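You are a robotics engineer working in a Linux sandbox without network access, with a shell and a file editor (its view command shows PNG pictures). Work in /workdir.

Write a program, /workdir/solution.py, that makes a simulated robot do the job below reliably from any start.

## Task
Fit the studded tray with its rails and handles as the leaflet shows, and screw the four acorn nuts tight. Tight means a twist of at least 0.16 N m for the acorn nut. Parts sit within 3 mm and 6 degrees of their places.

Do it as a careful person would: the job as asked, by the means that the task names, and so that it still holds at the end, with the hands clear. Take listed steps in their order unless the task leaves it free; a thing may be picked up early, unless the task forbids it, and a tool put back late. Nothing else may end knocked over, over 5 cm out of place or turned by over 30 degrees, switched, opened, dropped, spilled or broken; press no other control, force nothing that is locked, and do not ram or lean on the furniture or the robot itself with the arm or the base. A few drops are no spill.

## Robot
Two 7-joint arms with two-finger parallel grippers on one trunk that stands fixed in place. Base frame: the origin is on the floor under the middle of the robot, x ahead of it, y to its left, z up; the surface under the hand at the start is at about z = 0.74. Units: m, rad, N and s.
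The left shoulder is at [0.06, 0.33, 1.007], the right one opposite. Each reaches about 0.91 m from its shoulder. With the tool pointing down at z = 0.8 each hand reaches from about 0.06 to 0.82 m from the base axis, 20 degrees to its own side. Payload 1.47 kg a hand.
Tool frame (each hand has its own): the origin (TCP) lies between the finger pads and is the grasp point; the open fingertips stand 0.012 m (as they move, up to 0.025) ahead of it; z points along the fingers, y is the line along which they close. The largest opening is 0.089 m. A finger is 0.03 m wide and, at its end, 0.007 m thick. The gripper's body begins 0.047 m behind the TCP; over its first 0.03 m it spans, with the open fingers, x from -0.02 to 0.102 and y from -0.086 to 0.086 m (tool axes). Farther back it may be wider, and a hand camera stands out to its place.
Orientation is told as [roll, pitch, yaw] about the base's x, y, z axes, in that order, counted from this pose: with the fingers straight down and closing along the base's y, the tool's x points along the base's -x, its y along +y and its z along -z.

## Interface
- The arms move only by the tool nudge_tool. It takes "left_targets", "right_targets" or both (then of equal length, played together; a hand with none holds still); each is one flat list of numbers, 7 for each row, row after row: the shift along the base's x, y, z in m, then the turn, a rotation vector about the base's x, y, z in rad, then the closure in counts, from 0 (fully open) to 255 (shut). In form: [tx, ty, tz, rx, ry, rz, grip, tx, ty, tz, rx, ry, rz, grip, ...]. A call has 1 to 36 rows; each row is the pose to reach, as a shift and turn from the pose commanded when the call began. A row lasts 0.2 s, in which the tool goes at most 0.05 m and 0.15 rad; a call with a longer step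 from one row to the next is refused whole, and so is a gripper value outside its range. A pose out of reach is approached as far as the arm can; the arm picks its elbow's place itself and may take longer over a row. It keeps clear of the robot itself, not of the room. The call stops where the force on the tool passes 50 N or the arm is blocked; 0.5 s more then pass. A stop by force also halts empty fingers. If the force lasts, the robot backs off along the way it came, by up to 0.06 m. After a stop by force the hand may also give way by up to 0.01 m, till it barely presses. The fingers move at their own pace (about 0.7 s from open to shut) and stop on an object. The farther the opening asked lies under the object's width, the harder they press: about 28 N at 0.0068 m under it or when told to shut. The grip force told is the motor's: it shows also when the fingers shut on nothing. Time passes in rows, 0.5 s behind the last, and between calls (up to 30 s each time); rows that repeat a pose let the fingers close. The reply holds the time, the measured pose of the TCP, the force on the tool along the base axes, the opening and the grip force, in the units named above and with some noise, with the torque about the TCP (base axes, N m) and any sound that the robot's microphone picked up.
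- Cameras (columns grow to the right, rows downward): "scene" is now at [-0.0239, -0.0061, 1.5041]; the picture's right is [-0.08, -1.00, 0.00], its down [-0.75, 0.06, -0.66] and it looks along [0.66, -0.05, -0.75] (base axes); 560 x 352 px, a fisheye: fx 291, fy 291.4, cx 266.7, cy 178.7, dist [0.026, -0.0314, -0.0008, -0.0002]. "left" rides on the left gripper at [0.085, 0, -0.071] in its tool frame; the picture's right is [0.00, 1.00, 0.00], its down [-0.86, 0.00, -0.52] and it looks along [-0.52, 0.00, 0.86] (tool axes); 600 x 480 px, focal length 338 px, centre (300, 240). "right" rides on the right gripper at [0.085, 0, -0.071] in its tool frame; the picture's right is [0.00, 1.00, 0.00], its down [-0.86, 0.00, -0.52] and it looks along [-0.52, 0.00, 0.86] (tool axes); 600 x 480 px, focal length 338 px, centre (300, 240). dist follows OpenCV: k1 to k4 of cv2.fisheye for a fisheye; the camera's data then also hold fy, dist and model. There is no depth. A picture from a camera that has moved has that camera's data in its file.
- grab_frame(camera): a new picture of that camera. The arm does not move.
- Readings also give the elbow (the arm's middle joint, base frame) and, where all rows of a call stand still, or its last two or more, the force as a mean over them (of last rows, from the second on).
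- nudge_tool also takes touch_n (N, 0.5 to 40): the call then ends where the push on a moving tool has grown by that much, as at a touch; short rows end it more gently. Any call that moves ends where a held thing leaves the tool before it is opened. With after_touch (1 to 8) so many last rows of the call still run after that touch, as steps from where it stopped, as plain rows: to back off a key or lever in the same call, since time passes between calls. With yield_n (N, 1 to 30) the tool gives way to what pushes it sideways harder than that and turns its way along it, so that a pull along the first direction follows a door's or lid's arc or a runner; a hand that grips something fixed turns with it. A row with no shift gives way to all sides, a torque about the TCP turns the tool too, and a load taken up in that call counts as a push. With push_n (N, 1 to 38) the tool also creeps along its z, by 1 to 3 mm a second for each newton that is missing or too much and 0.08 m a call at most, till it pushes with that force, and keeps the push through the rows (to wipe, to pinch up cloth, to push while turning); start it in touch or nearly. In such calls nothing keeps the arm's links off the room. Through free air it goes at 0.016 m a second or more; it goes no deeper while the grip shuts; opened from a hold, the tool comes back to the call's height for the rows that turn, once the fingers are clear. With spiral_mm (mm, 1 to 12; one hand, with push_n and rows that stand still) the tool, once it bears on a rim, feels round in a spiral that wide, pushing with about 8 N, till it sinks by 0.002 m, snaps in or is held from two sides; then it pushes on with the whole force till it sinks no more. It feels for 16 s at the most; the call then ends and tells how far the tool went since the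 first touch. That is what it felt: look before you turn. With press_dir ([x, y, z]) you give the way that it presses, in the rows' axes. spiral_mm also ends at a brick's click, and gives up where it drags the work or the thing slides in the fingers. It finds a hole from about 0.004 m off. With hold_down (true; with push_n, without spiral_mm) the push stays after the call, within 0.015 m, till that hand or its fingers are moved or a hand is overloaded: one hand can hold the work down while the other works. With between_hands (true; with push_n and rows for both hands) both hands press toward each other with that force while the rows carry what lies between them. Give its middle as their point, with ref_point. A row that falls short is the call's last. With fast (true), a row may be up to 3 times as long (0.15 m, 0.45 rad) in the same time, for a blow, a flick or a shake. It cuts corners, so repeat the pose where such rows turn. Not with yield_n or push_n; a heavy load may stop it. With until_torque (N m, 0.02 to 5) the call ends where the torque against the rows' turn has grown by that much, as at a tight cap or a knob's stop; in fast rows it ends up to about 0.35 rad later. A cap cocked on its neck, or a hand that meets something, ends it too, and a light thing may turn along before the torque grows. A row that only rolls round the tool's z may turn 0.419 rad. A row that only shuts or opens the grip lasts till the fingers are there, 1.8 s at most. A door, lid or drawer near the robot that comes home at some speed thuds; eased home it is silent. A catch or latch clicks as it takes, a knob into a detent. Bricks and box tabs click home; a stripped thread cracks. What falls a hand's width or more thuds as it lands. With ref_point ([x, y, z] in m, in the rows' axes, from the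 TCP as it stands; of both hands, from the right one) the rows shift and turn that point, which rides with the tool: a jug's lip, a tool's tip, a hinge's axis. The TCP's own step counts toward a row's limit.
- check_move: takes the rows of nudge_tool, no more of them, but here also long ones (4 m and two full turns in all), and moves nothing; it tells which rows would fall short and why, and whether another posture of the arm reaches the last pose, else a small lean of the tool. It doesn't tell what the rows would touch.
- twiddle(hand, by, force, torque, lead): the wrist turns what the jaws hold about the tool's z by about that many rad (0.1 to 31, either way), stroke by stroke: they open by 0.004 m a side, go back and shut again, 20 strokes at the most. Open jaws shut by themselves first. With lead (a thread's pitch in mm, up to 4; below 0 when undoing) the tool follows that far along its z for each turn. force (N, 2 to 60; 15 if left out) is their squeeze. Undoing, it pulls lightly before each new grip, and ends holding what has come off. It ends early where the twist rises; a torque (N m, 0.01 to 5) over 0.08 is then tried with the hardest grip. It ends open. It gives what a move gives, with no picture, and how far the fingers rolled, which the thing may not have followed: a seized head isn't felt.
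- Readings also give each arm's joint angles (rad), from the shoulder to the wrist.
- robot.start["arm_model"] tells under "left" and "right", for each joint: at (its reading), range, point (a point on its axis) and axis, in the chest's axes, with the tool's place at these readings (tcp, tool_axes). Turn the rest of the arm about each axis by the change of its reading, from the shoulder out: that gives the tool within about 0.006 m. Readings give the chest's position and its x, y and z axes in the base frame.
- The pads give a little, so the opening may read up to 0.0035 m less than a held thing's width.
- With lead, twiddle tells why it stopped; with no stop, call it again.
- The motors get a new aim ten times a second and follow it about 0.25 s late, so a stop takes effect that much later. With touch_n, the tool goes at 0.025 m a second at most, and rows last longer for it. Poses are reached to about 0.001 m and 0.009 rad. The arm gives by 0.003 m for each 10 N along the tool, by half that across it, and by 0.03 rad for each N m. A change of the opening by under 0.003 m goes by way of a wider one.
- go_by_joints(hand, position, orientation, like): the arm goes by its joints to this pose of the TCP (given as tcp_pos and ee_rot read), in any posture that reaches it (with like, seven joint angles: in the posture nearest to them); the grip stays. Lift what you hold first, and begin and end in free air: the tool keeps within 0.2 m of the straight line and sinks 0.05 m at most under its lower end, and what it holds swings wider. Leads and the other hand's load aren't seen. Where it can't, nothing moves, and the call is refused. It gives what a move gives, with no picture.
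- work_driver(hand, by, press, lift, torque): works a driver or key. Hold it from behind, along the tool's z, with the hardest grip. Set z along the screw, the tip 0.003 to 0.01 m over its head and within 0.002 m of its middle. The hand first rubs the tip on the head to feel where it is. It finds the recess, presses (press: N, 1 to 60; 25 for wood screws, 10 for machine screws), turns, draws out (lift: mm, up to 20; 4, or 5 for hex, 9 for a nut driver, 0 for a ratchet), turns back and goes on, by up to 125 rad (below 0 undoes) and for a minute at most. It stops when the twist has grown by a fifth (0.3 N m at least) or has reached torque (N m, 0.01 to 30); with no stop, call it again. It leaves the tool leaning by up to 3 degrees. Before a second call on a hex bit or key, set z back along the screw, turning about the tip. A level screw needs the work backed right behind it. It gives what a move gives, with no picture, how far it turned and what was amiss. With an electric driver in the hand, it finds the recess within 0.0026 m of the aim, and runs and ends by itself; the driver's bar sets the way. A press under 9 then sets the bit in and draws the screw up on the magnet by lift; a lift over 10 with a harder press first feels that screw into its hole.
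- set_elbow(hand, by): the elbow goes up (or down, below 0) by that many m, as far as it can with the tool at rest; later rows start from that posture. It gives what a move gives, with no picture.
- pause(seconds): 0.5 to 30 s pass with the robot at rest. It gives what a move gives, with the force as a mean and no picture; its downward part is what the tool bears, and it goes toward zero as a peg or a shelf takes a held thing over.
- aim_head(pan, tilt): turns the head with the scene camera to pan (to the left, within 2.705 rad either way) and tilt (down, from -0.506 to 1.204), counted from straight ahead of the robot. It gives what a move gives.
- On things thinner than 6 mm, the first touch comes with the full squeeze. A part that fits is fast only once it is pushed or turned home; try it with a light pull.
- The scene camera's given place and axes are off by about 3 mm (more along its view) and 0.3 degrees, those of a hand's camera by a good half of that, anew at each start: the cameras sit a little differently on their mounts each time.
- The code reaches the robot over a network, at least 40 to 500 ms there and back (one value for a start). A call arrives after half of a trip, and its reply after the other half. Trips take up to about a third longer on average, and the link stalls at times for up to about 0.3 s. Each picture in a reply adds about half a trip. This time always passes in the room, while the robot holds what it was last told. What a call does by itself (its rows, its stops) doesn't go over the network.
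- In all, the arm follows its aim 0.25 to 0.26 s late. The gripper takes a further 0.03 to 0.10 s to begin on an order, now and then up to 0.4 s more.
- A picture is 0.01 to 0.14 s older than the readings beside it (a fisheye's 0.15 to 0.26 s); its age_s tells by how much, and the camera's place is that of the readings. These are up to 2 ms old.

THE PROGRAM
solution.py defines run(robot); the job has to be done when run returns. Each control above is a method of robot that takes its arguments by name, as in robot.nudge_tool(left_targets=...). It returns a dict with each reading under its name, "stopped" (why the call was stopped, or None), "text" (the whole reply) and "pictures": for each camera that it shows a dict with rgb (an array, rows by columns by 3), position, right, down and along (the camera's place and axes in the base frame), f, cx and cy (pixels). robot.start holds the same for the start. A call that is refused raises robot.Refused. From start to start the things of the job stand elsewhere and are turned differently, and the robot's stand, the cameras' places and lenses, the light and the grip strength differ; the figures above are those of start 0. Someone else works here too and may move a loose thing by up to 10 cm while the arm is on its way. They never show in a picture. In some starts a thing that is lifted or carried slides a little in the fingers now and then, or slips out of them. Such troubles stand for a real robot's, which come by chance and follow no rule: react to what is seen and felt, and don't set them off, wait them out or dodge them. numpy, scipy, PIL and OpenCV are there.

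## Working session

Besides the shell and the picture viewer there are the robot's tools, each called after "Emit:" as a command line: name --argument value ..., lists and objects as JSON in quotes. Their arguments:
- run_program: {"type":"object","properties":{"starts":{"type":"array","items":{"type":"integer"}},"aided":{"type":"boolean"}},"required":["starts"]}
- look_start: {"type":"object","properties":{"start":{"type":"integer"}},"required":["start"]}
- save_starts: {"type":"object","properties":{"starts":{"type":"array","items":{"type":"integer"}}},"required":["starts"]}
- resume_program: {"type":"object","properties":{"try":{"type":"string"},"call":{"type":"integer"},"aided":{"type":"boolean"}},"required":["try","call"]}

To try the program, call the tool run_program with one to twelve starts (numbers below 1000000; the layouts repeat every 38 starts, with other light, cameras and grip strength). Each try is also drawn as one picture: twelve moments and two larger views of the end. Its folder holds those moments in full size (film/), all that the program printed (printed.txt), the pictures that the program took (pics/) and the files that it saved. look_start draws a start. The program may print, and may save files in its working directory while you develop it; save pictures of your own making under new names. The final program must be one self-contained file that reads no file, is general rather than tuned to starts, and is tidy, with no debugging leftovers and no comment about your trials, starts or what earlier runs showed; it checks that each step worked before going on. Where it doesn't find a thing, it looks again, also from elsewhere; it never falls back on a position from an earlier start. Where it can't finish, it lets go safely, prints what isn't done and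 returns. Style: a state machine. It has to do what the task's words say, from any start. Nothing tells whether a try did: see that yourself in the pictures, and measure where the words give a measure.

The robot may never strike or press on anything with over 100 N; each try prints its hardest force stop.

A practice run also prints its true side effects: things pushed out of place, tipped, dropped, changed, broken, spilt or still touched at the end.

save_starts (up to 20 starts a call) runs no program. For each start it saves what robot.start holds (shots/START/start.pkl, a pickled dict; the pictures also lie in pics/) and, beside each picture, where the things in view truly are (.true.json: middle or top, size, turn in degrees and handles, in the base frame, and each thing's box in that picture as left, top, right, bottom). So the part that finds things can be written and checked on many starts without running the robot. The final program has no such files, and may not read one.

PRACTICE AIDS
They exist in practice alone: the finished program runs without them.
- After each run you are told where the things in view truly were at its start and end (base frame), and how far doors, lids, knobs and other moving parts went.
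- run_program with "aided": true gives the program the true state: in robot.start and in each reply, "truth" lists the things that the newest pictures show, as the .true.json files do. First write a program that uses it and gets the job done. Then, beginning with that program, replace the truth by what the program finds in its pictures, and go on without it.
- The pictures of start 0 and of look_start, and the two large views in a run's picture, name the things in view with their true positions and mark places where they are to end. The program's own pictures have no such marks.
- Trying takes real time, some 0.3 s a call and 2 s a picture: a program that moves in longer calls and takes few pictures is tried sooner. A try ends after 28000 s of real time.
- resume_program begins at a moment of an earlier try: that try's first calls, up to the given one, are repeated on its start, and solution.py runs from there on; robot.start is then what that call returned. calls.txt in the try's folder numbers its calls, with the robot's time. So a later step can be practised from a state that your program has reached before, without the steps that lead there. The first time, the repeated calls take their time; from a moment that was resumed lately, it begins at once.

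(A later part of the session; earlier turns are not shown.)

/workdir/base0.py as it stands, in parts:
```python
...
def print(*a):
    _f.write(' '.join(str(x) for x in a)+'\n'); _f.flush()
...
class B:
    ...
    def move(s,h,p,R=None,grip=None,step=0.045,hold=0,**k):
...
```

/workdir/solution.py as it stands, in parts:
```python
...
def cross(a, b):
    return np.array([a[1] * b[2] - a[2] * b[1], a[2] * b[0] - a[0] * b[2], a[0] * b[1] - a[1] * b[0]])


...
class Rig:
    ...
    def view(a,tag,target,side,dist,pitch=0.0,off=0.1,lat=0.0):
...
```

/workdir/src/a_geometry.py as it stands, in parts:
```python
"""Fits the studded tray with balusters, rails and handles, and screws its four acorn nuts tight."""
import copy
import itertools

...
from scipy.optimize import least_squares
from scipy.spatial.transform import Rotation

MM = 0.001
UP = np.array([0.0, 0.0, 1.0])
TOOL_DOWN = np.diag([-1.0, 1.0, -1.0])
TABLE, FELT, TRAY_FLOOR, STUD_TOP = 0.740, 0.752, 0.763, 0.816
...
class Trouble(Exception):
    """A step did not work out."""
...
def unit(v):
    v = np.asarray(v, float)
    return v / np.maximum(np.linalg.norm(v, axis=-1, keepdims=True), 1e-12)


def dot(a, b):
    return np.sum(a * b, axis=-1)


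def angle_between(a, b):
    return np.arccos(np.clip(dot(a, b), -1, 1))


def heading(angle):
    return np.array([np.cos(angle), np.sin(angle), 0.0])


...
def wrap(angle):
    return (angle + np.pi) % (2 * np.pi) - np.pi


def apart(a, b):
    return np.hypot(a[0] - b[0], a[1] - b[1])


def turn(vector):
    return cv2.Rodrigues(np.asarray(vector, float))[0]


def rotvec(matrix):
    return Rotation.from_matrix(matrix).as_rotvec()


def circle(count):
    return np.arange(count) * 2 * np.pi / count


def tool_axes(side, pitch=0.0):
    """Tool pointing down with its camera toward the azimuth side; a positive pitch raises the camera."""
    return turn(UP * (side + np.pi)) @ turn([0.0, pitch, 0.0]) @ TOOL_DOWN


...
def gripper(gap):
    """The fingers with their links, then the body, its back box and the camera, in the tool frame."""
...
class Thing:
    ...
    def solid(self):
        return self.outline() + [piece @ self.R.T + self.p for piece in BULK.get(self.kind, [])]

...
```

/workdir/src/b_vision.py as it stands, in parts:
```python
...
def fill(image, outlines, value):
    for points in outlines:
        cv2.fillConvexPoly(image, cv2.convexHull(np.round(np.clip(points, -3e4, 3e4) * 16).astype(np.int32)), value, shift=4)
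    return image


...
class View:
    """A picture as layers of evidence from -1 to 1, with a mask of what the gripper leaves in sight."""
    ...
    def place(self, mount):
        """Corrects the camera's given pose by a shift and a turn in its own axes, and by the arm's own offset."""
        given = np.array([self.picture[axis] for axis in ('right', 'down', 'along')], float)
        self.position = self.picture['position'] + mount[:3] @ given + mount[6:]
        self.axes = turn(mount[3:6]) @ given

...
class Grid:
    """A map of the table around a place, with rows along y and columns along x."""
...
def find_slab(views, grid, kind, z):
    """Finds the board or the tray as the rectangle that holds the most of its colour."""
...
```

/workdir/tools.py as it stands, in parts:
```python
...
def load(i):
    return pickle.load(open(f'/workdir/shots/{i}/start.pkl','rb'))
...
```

View /workdir/tmp/a.png

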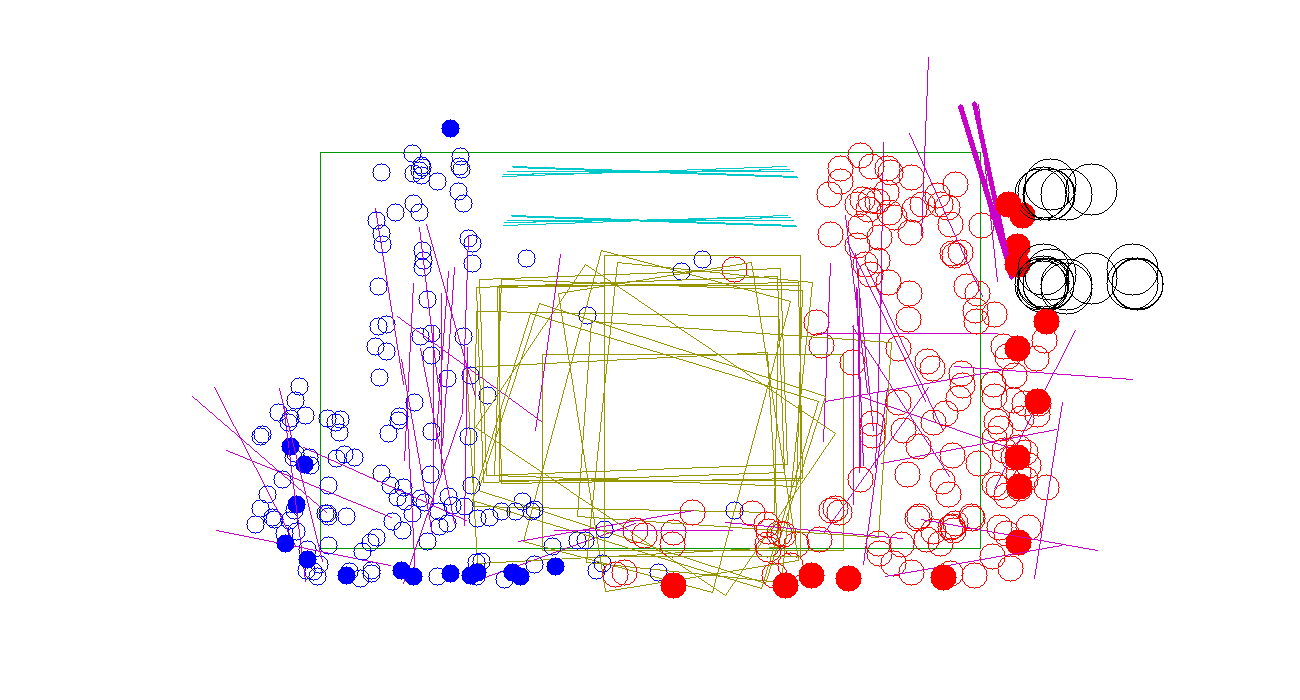

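```bash
cd /workdir && grep -n "torque grew" -B3 -A2 runs/010_start0/log.txt | cut -c1-260 | head -30; echo; cut -c1-170 runs/013_start60/log.txt | head -16; python - <<'EOF'
import pickle
s=pickle.load(open('/workdir/shots/0/start.pkl','rb'))
print(s['arm_model']['left']); print([k for k in s])
EOF
```

```text
57-   nut [([0.653, -0.141, 0.822], -16.0, [0.807, 0.837])] [([0.584, -0.02, 0.784], -91.0, 0)]
58-169 nudge 461.7 r [0.6534, -0.1412, 0.8447] [-0.005, 0.003, 2.536] F [1.1, 2.9, 0.6] T [0.06, 0.02, 0.02] w 0.0248 J7 0.745  
59-173 nudge 467.5 r [0.6533, -0.1411, 0.8443] [-0.003, -0.004, 2.545] F [-0.8, 0.4, 0.1] T [0.03, 0.01, 0.04] w 0.0251 J7 0.738  
60:177 nudge 472.9 r [0.6546, -0.141, 0.8451] [-0.004, 0.0, -2.864] F [0.8, 1.4, 1.5] T [0.03, 0.01, -0.2] w 0.0248 J7 -0.07 in row 3 (right hand): the torque grew by the amount asked; the commanded pose is now the measured one 
61-179 pause 474.1 r [0.6546, -0.141, 0.8451] [-0.004, 0.0, -2.859] F [1.8, 1.5, 0.9] T [-0.09, -0.06, -0.06] w 0.0248 J7 -0.073  
62-   nut [([0.653, -0.141, 0.822], -177.0, [0.807, 0.837])] [([0.584, -0.02, 0.784], -91.0, 0)]
63-184 nudge 480.6 r [0.6538, -0.1416, 0.8433] [0.002, -0.003, 3.14] F [0.3, 0.4, 0.5] T [-0.02, -0.01, 0.02] w 0.031 J7 0.197  
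64:185 nudge 483.2 r [0.6543, -0.139, 0.845] [0.005, 0.003, -2.283] F [0.6, -0.6, 0.0] T [-0.01, 0.0, 0.01] w 0.031 J7 -0.585 in row 10 (right hand): the torque grew by the amount asked; the commanded pose is now the measured on 
65-186 nudge 485.2 r [0.654, -0.1422, 0.8473] [0.002, 0.002, -3.141] F [-0.4, 0.2, -0.4] T [0.01, 0.0, 0.01] w 0.031 J7 0.208  
66:187 nudge 487.8 r [0.6535, -0.1395, 0.8485] [0.0, 0.003, -2.246] F [1.9, 0.6, -0.4] T [0.0, -0.01, 0.04] w 0.031 J7 -0.613 in row 11 (right hand): the torque grew by the amount asked; the commanded pose is now the measured on 
67-188 nudge 489.8 r [0.6534, -0.1406, 0.8488] [0.003, -0.002, 3.142] F [-0.3, -0.9, -0.3] T [0.01, -0.01, -0.03] w 0.031 J7 0.223  
68-189 nudge 490.8 r [0.6538, -0.1411, 0.9262] [0.005, -0.004, 3.14] F [0.4, 1.0, -0.7] T [-0.01, 0.01, -0.04] w 0.0394 J7 0.239  

survey left True err 0.0032 ease 1.00 st 0.516 tw 1.54 [ 0.401  0.199 -0.3    1.684  0.375  1.26  -1.58 ] elbow [ 0.004 -0.013 -0.004] 10.7 []
survey left True err 0.0021 ease 0.86 st 0.595 tw -2.12 [ 0.895  0.644 -0.726  1.237  0.119  1.236  1.881] elbow [-0.021 -0.059 -0.013] 17.6 []
survey left True err 0.0013 ease 1.00 st 0.494 tw -0.48 [ 0.86   0.124 -0.496  1.82  -0.091  0.89   0.422] elbow [-0.007 -0.016 -0.003] 21.6 []
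tray left True err 0.0015 ease 0.79 st 0.598 tw -2.21 [ 0.86   0.799 -0.553  1.197  0.494  1.011  1.984] elbow [-0.026 -0.048 -0.011] 25.7 []
tray left True err 0.0023 ease 0.67 st 0.582 tw -2.38 [ 1.089  0.71  -0.609  1.318  0.405  1.234  2.164] elbow [-0.036 -0.045 -0.01 ] 27.9 []
tray left True err 0.0019 ease 1.00 st 0.497 tw -1.33 [ 1.176  0.496 -0.552  1.808 -0.138  0.693  1.105] elbow [-0.036 -0.047 -0.008] 31.6 []
tray left True err 0.0038 ease 0.43 st 0.616 tw -1.30 [ 1.051  0.93  -0.429  1.045 -0.017  1.023  1.122] elbow [-0.028 -0.026 -0.005] 33.9 []
tray left True err 0.0042 ease 1.00 st 0.542 tw -0.01 [ 0.716  0.567 -0.127  1.585  0.094  0.737 -0.045] elbow [-0.011 -0.012 -0.003] 36.9 []
tray left True err 0.0016 ease 1.00 st 0.583 tw 0.91 [ 0.632  0.644  0.079  1.306 -0.051  1.197 -0.887] elbow [ 0.004  0.008 -0.003] 40.0 []
tray left True err 0.0027 ease 0.48 st 0.614 tw 1.05 [ 0.517  0.815  0.072  1.058 -0.052  1.023 -1.018] elbow [ 0.004  0.004 -0.002] 42.2 []
tray left True err 0.0039 ease 0.69 st 0.603 tw 1.76 [ 0.646  0.763  0.157  1.147 -0.368  1.194 -1.714] elbow [ 0.011  0.012 -0.001] 45.3 []
tray left True err 0.0010 ease 1.00 st 0.546 tw 1.73 [ 0.087  0.7    0.372  1.569  0.482  0.766 -1.574] elbow [ 0.018  0.041 -0.006] 48.9 []
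tray left True err 0.0023 ease 1.00 st 0.551 tw -0.01 [ 0.67   0.463 -0.079  1.529  0.047  0.85  -0.023] elbow [-0.003 -0.004  0.002] 52.0 []
brass baluster[0.459, 0.048, 0.749] left True err 0.0029 ease 1.00 st 0.433 tw 1.15 [ 0.545  0.234  0.124  2.08  -0.04   0.829 -1.121] elbow [ 0.002  0.005 -0.001] 55.5 [
brass baluster[0.459, 0.048, 0.749] left True err 0.0019 ease 1.00 st 0.447 tw 0.00 [ 0.681  0.278 -0.075  2.025  0.031  0.845 -0.028] elbow [-0.003 -0.004 -0.001] 58.9 [
brass baluster[0.459, 0.048, 0.749] left True err 0.0018 ease 1.00 st 0.433 tw -1.15 [ 0.773  0.234 -0.215  2.091  0.073  0.827  1.098] elbow [-0.008 -0.009  0.002] 62.2 
{'at': [0.66131, -0.33912, -0.25377, 2.03628, -0.08447, 1.43484, -2.70823], 'range': [[-3.05433, 3.05433], [-2.02458, 2.05949], [-3.05433, 3.05433], [-0.05236, 3.15905], [-3.05433, 3.05433], [-1.65806, 3.10669], [-3.05433, 3.05433]], 'point': [[0.06, 0.33, 0.0], [0.06, 0.33, 0.0], [-0.0169, 0.3899, 0.2763], [0.029, 0.3708, 0.2932], [0.3493, 0.23, 0.3233], [0.3493, 0.23, 0.3233], [0.4183, 0.1981, 0.2263]], 'axis': [[0.0, 0.0, -1.0], [0.6142, 0.7892, 0.0], [0.2625, -0.2043, -0.9431], [0.4077, 0.9093, -0.0835], [-0.8993, 0.4157, 0.1356], [0.4196, 0.9077, 0.0], [0.0001, -0.0001, 1.0]], 'slides': [False, False, False, False, False, False, False], 'tcp': [0.4182, 0.1981, 0.0765], 'tool_axes': [[-1.0, -0.0003, 0.0001], [-0.0003, 1.0, 0.0001], [-0.0001, 0.0001, -1.0]]}
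['stopped', 'text', 'clock', 'left_tcp_pos', 'left_ee_rot', 'left_contact_force', 'left_wrist_torque', 'left_gripper_width', 'left_grip_force', 'left_joint angles', 'left_elbow', 'right_tcp_pos', 'right_ee_rot', 'right_contact_force', 'right_wrist_torque', 'right_gripper_width', 'right_grip_force', 'right_joint angles', 'right_elbow', 'chest position', 'chest axes', 'head pan, tilt', 'pictures', 'arm_model']
```

```bash
cd /workdir && cat > src/c_arm.py <<'EOF'


# ---------------------------------------------------------------- the arms

class Link:
    """The robot with its latest readings."""

    def __init__(self, robot):
        self.robot, self.state = robot, robot.start

    def call(self, control, **arguments):
        try:
            reply = getattr(self.robot, control)(**arguments)
        except self.robot.Refused as refusal:
            raise Trouble(f'{control} was refused: {refusal}') from refusal
        if 'left_tcp_pos' in reply:
            self.state = reply
        trace(self, control, arguments, reply)  #DEV
        return reply


class Arm:
    """One arm; its mount holds the corrections to its camera's place and axes and to its own place."""

    OPEN = 0.089
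    UPPER, FORE, FORE_DIP, WRIST_OUT, WRIST_BACK = 0.2977, 0.351, 0.222, 0.076, 0.247

    def __init__(self, link, name):
        self.link, self.name, self.side = link, name, 1 if name == 'left' else -1
        self.shoulder = np.add(link.state['chest position'], link.state['arm_model'][name]['point'][0])
        self.mount, self.gap = np.zeros(9), self.OPEN

    def reading(self, key):
        return np.array(self.link.state[f'{self.name}_{key}'], float)

    @property
    def p(self):
        return self.reading('tcp_pos') + self.mount[6:]

    @property
    def R(self):
        return Rotation.from_euler('xyz', self.reading('ee_rot')).as_matrix() @ TOOL_DOWN

    @property
    def width(self):
        return float(self.reading('gripper_width'))

    def posture(self, p, R):
        """For tool poses, with the elbow up: the wrist's place, the bend and roll there, and the hand's twist."""
        x, z = R[..., 0], R[..., 2]
        out = unit((p - self.shoulder) * [1, 1, 0])
        for _ in range(4):
            wrist = p - self.WRIST_BACK * z - self.WRIST_OUT * out
            along = unit(wrist - self.shoulder)
            stretch = np.clip(dot(wrist - self.shoulder, along), 0.1, self.UPPER + self.FORE - 1e-4)[..., None]
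            dip = np.arccos((stretch ** 2 + self.FORE ** 2 - self.UPPER ** 2) / (2 * stretch * self.FORE)) + self.FORE_DIP
            fore = np.cos(dip) * along - np.sin(dip) * square_to(UP, along)
            out = square_to(fore, z)
        twist = np.arctan2(dot(np.cross(out, x), z), dot(out, x))
        return wrist, angle_between(fore, z), angle_between(out, square_to(UP, fore)), twist

    def ease(self, p, R):
        """How far inside its limits the arm is at tool poses: 1 is comfortable, below 0 out of reach."""
        wrist, bend, roll, twist = self.posture(p, R)
        stretch = np.linalg.norm(wrist - self.shoulder, axis=-1)
        margins = [(0.638 - stretch) / 0.05, (stretch - 0.2) / 0.05, (2.65 - abs(twist)) / 0.4, (bend - 0.35) / 0.3,
                   (2.3 - bend) / 0.3, (1.9 - roll) / 0.5, (wrist[..., 0] - 0.14) / 0.05, (wrist[..., 2] - 0.83) / 0.02,
                   (self.side * wrist[..., 1] + 0.2) / 0.05]
        return np.minimum(np.min(margins, axis=0), 1.0)

    def route(self, *waypoints, step=0.04, swing=0.13):
        """Row poses through the waypoints; the hand turns the way round that keeps it off its stop."""
        p0, R0 = self.p, self.R
        joint = -self.side * self.reading('joint angles')[6]
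        twist = joint + wrap(self.posture(p0, R0)[3] - joint)
        poses = []
        for p1, R1 in waypoints:
            lean = unit(np.cross(R0[:, 2], R1[:, 2])) * angle_between(R0[:, 2], R1[:, 2])
            roll = rotvec((turn(lean) @ R0).T @ R1)[2]
            goal = self.posture(p1, R1)[3]
            if apart(p0, p1) > 0.05 or abs(roll) > 0.5:
                roll += 2 * np.pi * np.round((goal - twist - roll) / (2 * np.pi))
                twist = goal
            count = int(max(np.linalg.norm(p1 - p0) / step, np.hypot(roll, np.linalg.norm(lean)) / swing)) + 1
            poses += [(p0 + s * (p1 - p0), turn(s * lean) @ R0 @ turn(s * roll * UP)) for s in np.arange(1, count + 1) / count]
            p0, R0 = p1, R1
        return poses

    def play(self, poses, gaps=None, **options):
        """One call of rows; returns why it stopped, if it did."""
        gaps = gaps or [self.gap] * len(poses)
        self.gap, p0, R0 = gaps[-1], self.p, self.R
        rows = [[*(p - p0), *rotvec(R @ R0.T), np.clip(255 * (1 - gap / self.OPEN), 0, 255)] for (p, R), gap in zip(poses, gaps)]
        return self.link.call('nudge_tool', **{f'{self.name}_targets': np.ravel(rows).tolist()}, **options)['stopped']

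    def follow(self, poses):
        poses = poses + poses[-1:]
        for k in range(0, len(poses) - 1, 20):
            stopped = self.play(self.route(poses[k], step=0.048, swing=0.145) + poses[k + 1:k + 21])
            if stopped:
                raise Trouble(f'the {self.name} arm was stopped: {stopped}')
        if np.linalg.norm(self.p - poses[-1][0]) > 0.02:
            raise Trouble(f'the {self.name} arm fell short')

    def go(self, *waypoints):
        self.follow(self.route(*waypoints))

    def settle(self, p, R, within=0.5 * MM):
        for _ in range(7):
            slant = np.linalg.norm(rotvec(R @ self.R.T))
            if apart(self.p, p) < within and abs(self.p[2] - p[2]) < 3 * within and slant < 7 * within:
                return
            self.play(self.route((p, R)))
        if np.linalg.norm(self.p - p) > 3 * MM:
            raise Trouble(f'the {self.name} arm cannot hold its pose')

    def lower(self, z, force, step=0.008):
        """Goes straight down to the height z; tells whether a touch ended the move."""
        goal = np.append(self.p[:2], z)
        return bool(self.play(self.route((goal, self.R), step=max(step, abs(self.p[2] - z) / 35)), touch_n=force))

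    def grip(self, gap):
        self.play([(self.p, self.R)], [gap])

    def look(self):
        return View(self.link.call('grab_frame', camera=self.name)['pictures'][self.name], self)

    @property
    def parking(self):
        return np.array([0.32, 0.5 * self.side, 1.03]), tool_axes(-2.0 * self.side)

    def straighten(self):
        """Brings an elbow that has swung out back up; the hand stays where it is."""
        if abs(self.reading('joint angles')[2]) > 1.2:
            self.link.call('go_by_joints', hand=self.name, position=self.reading('tcp_pos').tolist(),
                           orientation=self.reading('ee_rot').tolist(), like=[-0.6, -0.4, 0.0, 2.3, 0.0, 1.2, -2.3])
EOF
python - <<'EOF'
import re
s=open('/workdir/src/a_geometry.py').read()
s=s.replace('''def angle_between(a, b):''','''def square_to(v, axis):
    return unit(v - dot(v, axis)[..., None] * axis)


def angle_between(a, b):''')
open('/workdir/src/a_geometry.py','w').write(s)
EOF
grep -h "survey right" runs/013_start60/log.txt | cut -c1-150; grep -n "go_by" -r runs/*/solution.py | head -3; cat runs/012_start0/log.txt 2>/dev/null | cut -c1-200 | head -5; tail -3 runs/013_start60/calls.txt | cut -c1-200
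python - <<'EOF'
import pickle,numpy as np
s=pickle.load(open('/workdir/shots/0/start.pkl','rb'))
print(s['arm_model']['right'])
EOF
```

```text
survey right True err 0.0050 ease 1.00 st 0.520 tw -1.79 [ 1.97  -0.48  -1.861  1.674 -0.168  1.302 -1.452] elbow [-0.    -0.105 -0.026] 77.6 []
survey right True err 0.0019 ease 1.00 st 0.553 tw 1.99 [ 2.761 -0.48  -2.325  1.492 -0.742  1.246  2.18 ] elbow [ 0.018 -0.063 -0.011] 84.5 []
survey right True err 0.0020 ease 1.00 st 0.460 tw 0.15 [ 1.878  0.073 -1.785  1.977  0.045  0.827  0.087] elbow [-0.004  0.02   0.001] 88.5 []
runs/003_start0/solution.py:58:    r=b.call('go_by_joints',hand='left',position=[0.4,0.3,0.95],orientation=[0,0,1.0]); print(r['text'])
83 140.1 s grab_frame
84 145.6 s nudge_tool
85 147.4 s nudge_tool
{'at': [1.48353, -0.41277, -0.87057, 1.99299, -0.3159, 1.42977, -2.43927], 'range': [[-3.05433, 3.05433], [-2.02458, 2.05949], [-3.05433, 3.05433], [-0.05236, 3.15905], [-3.05433, 3.05433], [-1.65806, 3.10669], [-3.05433, 3.05433]], 'point': [[0.06, -0.33, 0.0], [0.06, -0.33, 0.0], [0.0498, -0.4471, 0.2684], [0.0925, -0.4197, 0.282], [0.3748, -0.2124, 0.3071], [0.3748, -0.2124, 0.3071], [0.4329, -0.1634, 0.2102]], 'axis': [[0.0, 0.0, 1.0], [-0.9962, 0.0872, 0.0], [-0.035, -0.3996, 0.916], [-0.5809, 0.754, 0.3067], [0.7561, 0.6393, -0.1396], [-0.6458, 0.7635, -0.001], [0.0013, -0.0002, -1.0]], 'slides': [False, False, False, False, False, False, False], 'tcp': [0.4331, -0.1634, 0.0604], 'tool_axes': [[-1.0, 0.0003, -0.0013], [0.0003, 1.0, -0.0002], [0.0013, -0.0002, -1.0]]}
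```

```bash
cd /workdir && python - <<'EOF'
s=open('src/c_arm.py').read()
s=s.replace("tool_axes(-2.0 * self.side)","tool_axes(0.3 * self.side)")
s=s.replace('''            self.link.call('go_by_joints', hand=self.name, position=self.reading('tcp_pos').tolist(),
                           orientation=self.reading('ee_rot').tolist(), like=[-0.6, -0.4, 0.0, 2.3, 0.0, 1.2, -2.3])''','''            with contextlib.suppress(Trouble):
                self.link.call('go_by_joints', hand=self.name, position=self.reading('tcp_pos').tolist(),
                               orientation=self.reading('ee_rot').tolist(), like=[-0.6, -0.6, 0.0, 2.3, 0.0, 1.3, -0.3])''')
open('src/c_arm.py','w').write(s)
s=open('src/a_geometry.py').read()
s=s.replace("import copy\n","import contextlib\nimport copy\nimport functools\n").replace("from scipy.spatial.transform","from scipy.spatial import ConvexHull\nfrom scipy.spatial.transform")
open('src/a_geometry.py','w').write(s)
EOF
cat > src/d_terrain.py <<'EOF'


# ---------------------------------------------------------------- keeping clear

def skin(pieces, spacing):
    """Points all over the surfaces of convex pieces."""
    points = []
    for piece in pieces:
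        for corners in piece[ConvexHull(piece, qhull_options='QJ').simplices]:
            n = int(2 * np.linalg.norm(corners - np.roll(corners, 1, 0), axis=1).max() / spacing) + 1
            points.append(np.array([(i, j, n - i - j) for i in range(n + 1) for j in range(n + 1 - i)]) @ corners / n)
    points = np.vstack(points)
    kept = np.unique(np.round(points / spacing), axis=0, return_index=True)[1]
    return np.vstack([points[kept], *pieces])


@functools.lru_cache
def gripper_skin(gap_mm):
    pieces = gripper(gap_mm * MM)
    return skin(pieces[0:4:2], 5 * MM), skin(pieces[1:4:2] + pieces[4:], 18 * MM)


class Terrain:
    """The height of whatever stands on the table, as maps in which it is widened by three margins."""

    GRID = Grid(np.array([0.6, 0.0]), np.array([0.5, 0.8]), MM)

    def __init__(self, clutter, things):
        heights = np.zeros(self.GRID.size[::-1], np.float32)
        for piece in sorted((piece for thing in things for piece in thing.solid()), key=lambda piece: piece[:, 2].max()):
            fill(heights, [self.GRID.cells(piece)], piece[:, 2].max())
        heights = np.maximum(heights, clutter)
        self.tight, self.roomy, self.wide = (
            cv2.dilate(heights, cv2.getStructuringElement(cv2.MORPH_ELLIPSE, (size, size))) for size in (3, 11, 21))

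    def above(self, points, heights):
        cells = np.clip(np.int32(self.GRID.cells(points) + 0.5), 0, np.subtract(self.GRID.size, 1))
        return points[..., 2] - heights[cells[..., 1], cells[..., 0]]

    def clearance(self, points, p, R, heights, floor=0.0):
        """How far points that ride with the poses stay above a map, and above a floor."""
        placed = np.float32(points) @ np.float32(np.swapaxes(R, -1, -2)) + np.float32(p[..., None, :])
        return np.minimum(self.above(placed, heights), placed[..., 2] - floor).min(axis=-1)

    def headroom(self, p, R, gap, load=()):
        """How far a travelling hand with its load stays above all things, seen or not."""
        fingers, body = gripper_skin(round(gap / MM))
        return self.clearance(np.vstack([fingers[::4], fingers[-40:], body, *load]), p, R, self.wide, 0.805)

    def travel(self, arm, p, R, load=()):
        """Takes the hand up, across by the lowest easy way, and down to the pose."""
        places, axes = map(np.array, zip((arm.p, arm.R), *arm.route((p, R))))
        bulge = np.sin(np.linspace(0, np.pi, len(places)))[:, None] * unit((arm.shoulder - places) * [1, 1, 0])
        ways = []
        for pull in (0, 0.05, 0.1, 0.2, -0.08):
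            way = places + pull * bulge * (len(places) > 4)
            level = np.max(way[:, 2] - self.headroom(way, axes, arm.gap, load)) + 0.015
            way[:, 2] = np.maximum(way[:, 2], level)
            ways.append((min(arm.ease(way, axes)[len(way) // 4:-len(way) // 4].min(initial=1), 0.4) - 3 * level - abs(pull), way))
        way = max(ways, key=lambda rated: rated[0])[1]
        arm.go(*[pose for pose in zip(way, axes) if not np.allclose(pose[0], arm.p) or not np.allclose(pose[1], arm.R)], (p, R))

    def viewpoint(self, arm, target, distance, dislike):
        """An easy, near pose whose camera has the target in sight, or None.

        dislike rates the direction from the target to the camera, and the hand's twist, in rows of travel.
        """
        leans = [(0.0, 0.0)] + list(itertools.product((0.22, 0.44, 0.66, 0.85), circle(12)))
        tilts = np.array([turn(slant * heading(bearing + np.pi / 2)) for slant, bearing in leans])
        R = (tilts[:, None] @ np.array([tool_axes(side, 0.43) for side in circle(16)])).reshape(-1, 3, 3)
        back = np.repeat(tilts[..., 2], 16, axis=0)
        p = target + distance * back - R @ [0.085, 0, -0.071]
        ease, twist = arm.ease(p, R), arm.posture(p, R)[3]
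        swing = np.hypot(twist - arm.posture(arm.p, arm.R)[3], angle_between(R[..., 2], arm.R[:, 2]))
        rows = np.maximum(np.linalg.norm(p - arm.p, axis=1) / 0.04, swing / 0.13)
        hidden = self.above(target + np.linspace(0.025, 0.1, 30)[:, None, None] * back, self.roomy).min(axis=0) < 0
        cost = rows + dislike(back, twist) + 30 * hidden + 30 * np.maximum(0.6 - ease, 0)
        cost[(ease < 0.1) | (self.headroom(p, R, arm.gap) < 0.02)] = np.inf
        return (p[cost.argmin()], R[cost.argmin()]) if cost.min() < np.inf else None
EOF
cat > src/dev.py <<'EOF'


import pickle, time  #DEV
np.set_printoptions(precision=4, suppress=True, linewidth=200)  #DEV
LOG = open('log.txt', 'w')  #DEV
def note(*a): LOG.write(' '.join(('%.4f' % x) if isinstance(x, float) else str(x) for x in a) + '\n'); LOG.flush()  #DEV
COUNT = [0]; TRUTH = [[]]  #DEV
def trace(link, control, arguments, reply):  #DEV
    COUNT[0] += 1  #DEV
    if 'truth' in reply: TRUTH[0] = reply['truth']  #DEV
    extra = {a: b for a, b in reply.items() if not a.startswith(('left_', 'right_', 'chest', 'head', 'stopped in', 'left joints', 'right joints')) and a not in ('text', 'clock', 'truth', 'pictures', 'stopped')}  #DEV
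    if control == 'grab_frame': return  #DEV
    h = 'left' if 'left_targets' in arguments or arguments.get('hand') == 'left' else 'right'  #DEV
    if extra or reply['stopped'] or control == 'go_by_joints' or 'touch_n' in arguments or 'push_n' in arguments:  #DEV
        note('   #%d' % COUNT[0], control[:5], reply['clock'], h[0], reply[h + '_tcp_pos'], 'F', reply[h + '_contact_force'], 'T', reply[h + '_wrist_torque'], 'w', reply[h + '_gripper_width'], (reply['stopped'] or '')[:90], str(extra)[:200] if extra else '', reply[h + '_joint angles'] if extra or control == 'go_by_joints' else '')  #DEV
def pack(view, **more):  #DEV
    pic = dict(view.picture); pic['rgb'] = cv2.imencode('.png', pic['rgb'])[1]  #DEV
    return dict(pic=pic, hand=view.arm.name if view.arm else 'scene', truth=TRUTH[0], mount=view.arm.mount.copy() if view.arm else None, read={k: v for k, v in view.arm.link.state.items() if k.startswith(('left_', 'right_', 'clock'))} if view.arm else None, **more)  #DEV
EOF
cat > src/collect.py <<'EOF'
def run(robot):
    link=Link(robot); arms=[Arm(link,'left'),Arm(link,'right')]; data=[]; t0=time.time()
    ter=Terrain(TABLE,[])
    for a in arms: ter.travel(a,*a.parking); a.straighten()
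    link.call('aim_head',pan=0.0,tilt=0.95)
    v=View(link.call('grab_frame',camera='scene')['pictures']['scene']); data.append(pack(v,tag='scene'))
    b=find_slab([v],Grid(np.array([0.6,0]),np.array([0.45,0.7]),5*MM),'board',FELT)
    def see(a,tag,target,dist,dislike):
        pose=ter.viewpoint(a,target,dist,dislike)
        if pose is None: note('no view',tag); return
        ter.travel(a,*pose); v=a.look(); data.append(pack(v,tag=tag))
        note(tag,a.name,link.state['clock'],'err',np.linalg.norm(a.p-pose[0]),'cam',v.position-b.p,'ease',float(a.ease(*pose)),a.reading('joint angles'))
        return v
    S=[]
    for a in arms:
        s=a.side
        for y,lean in ((0.3,(0,0.4)),(0.25,(0.4,0)),(0.2,(0,0)),(0.25,(-0.45,0)),(0.25,(0,-0.45)),(0.0,(0,0.2))):
            wish=unit([lean[0],lean[1]*s,1])
            S.append(see(a,'survey',b.p+[0,y*s,0],0.38,lambda back,twist:100*angle_between(back,wish)))
        tr=find_slab([x for x in S if x],Grid(b.p,np.array([0.24,0.4]),4*MM),'tray',TRAY_FLOOR)
        for k,tw in enumerate(np.linspace(-2.0,2.0,6)*s):
            see(a,'tray',tr.p+tr.R[:,0]*0.05*(-1)**k,0.23,lambda back,twist:30*abs(twist-tw)+30*abs(angle_between(back,UP)-0.44*(k%3==1)))
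        ter.travel(a,*a.parking); a.straighten()
    pickle.dump(data,open('data.pkl','wb')); note('real',time.time()-t0)
EOF
cat src/[a-z]_*.py src/dev.py src/collect.py > solution.py; python -c "
import sys; sys.path.insert(0,'/workdir')
import os; os.chdir('/workdir/tmp')
import solution as s, time
t=time.time(); f,b=s.gripper_skin(30); print(f.shape,b.shape,time.time()-t)
t=time.time(); T=s.Terrain(0.74,[]); print(time.time()-t)
"
```

```text
(464, 3) (418, 3) 0.02775287628173828
0.10796999931335449
```

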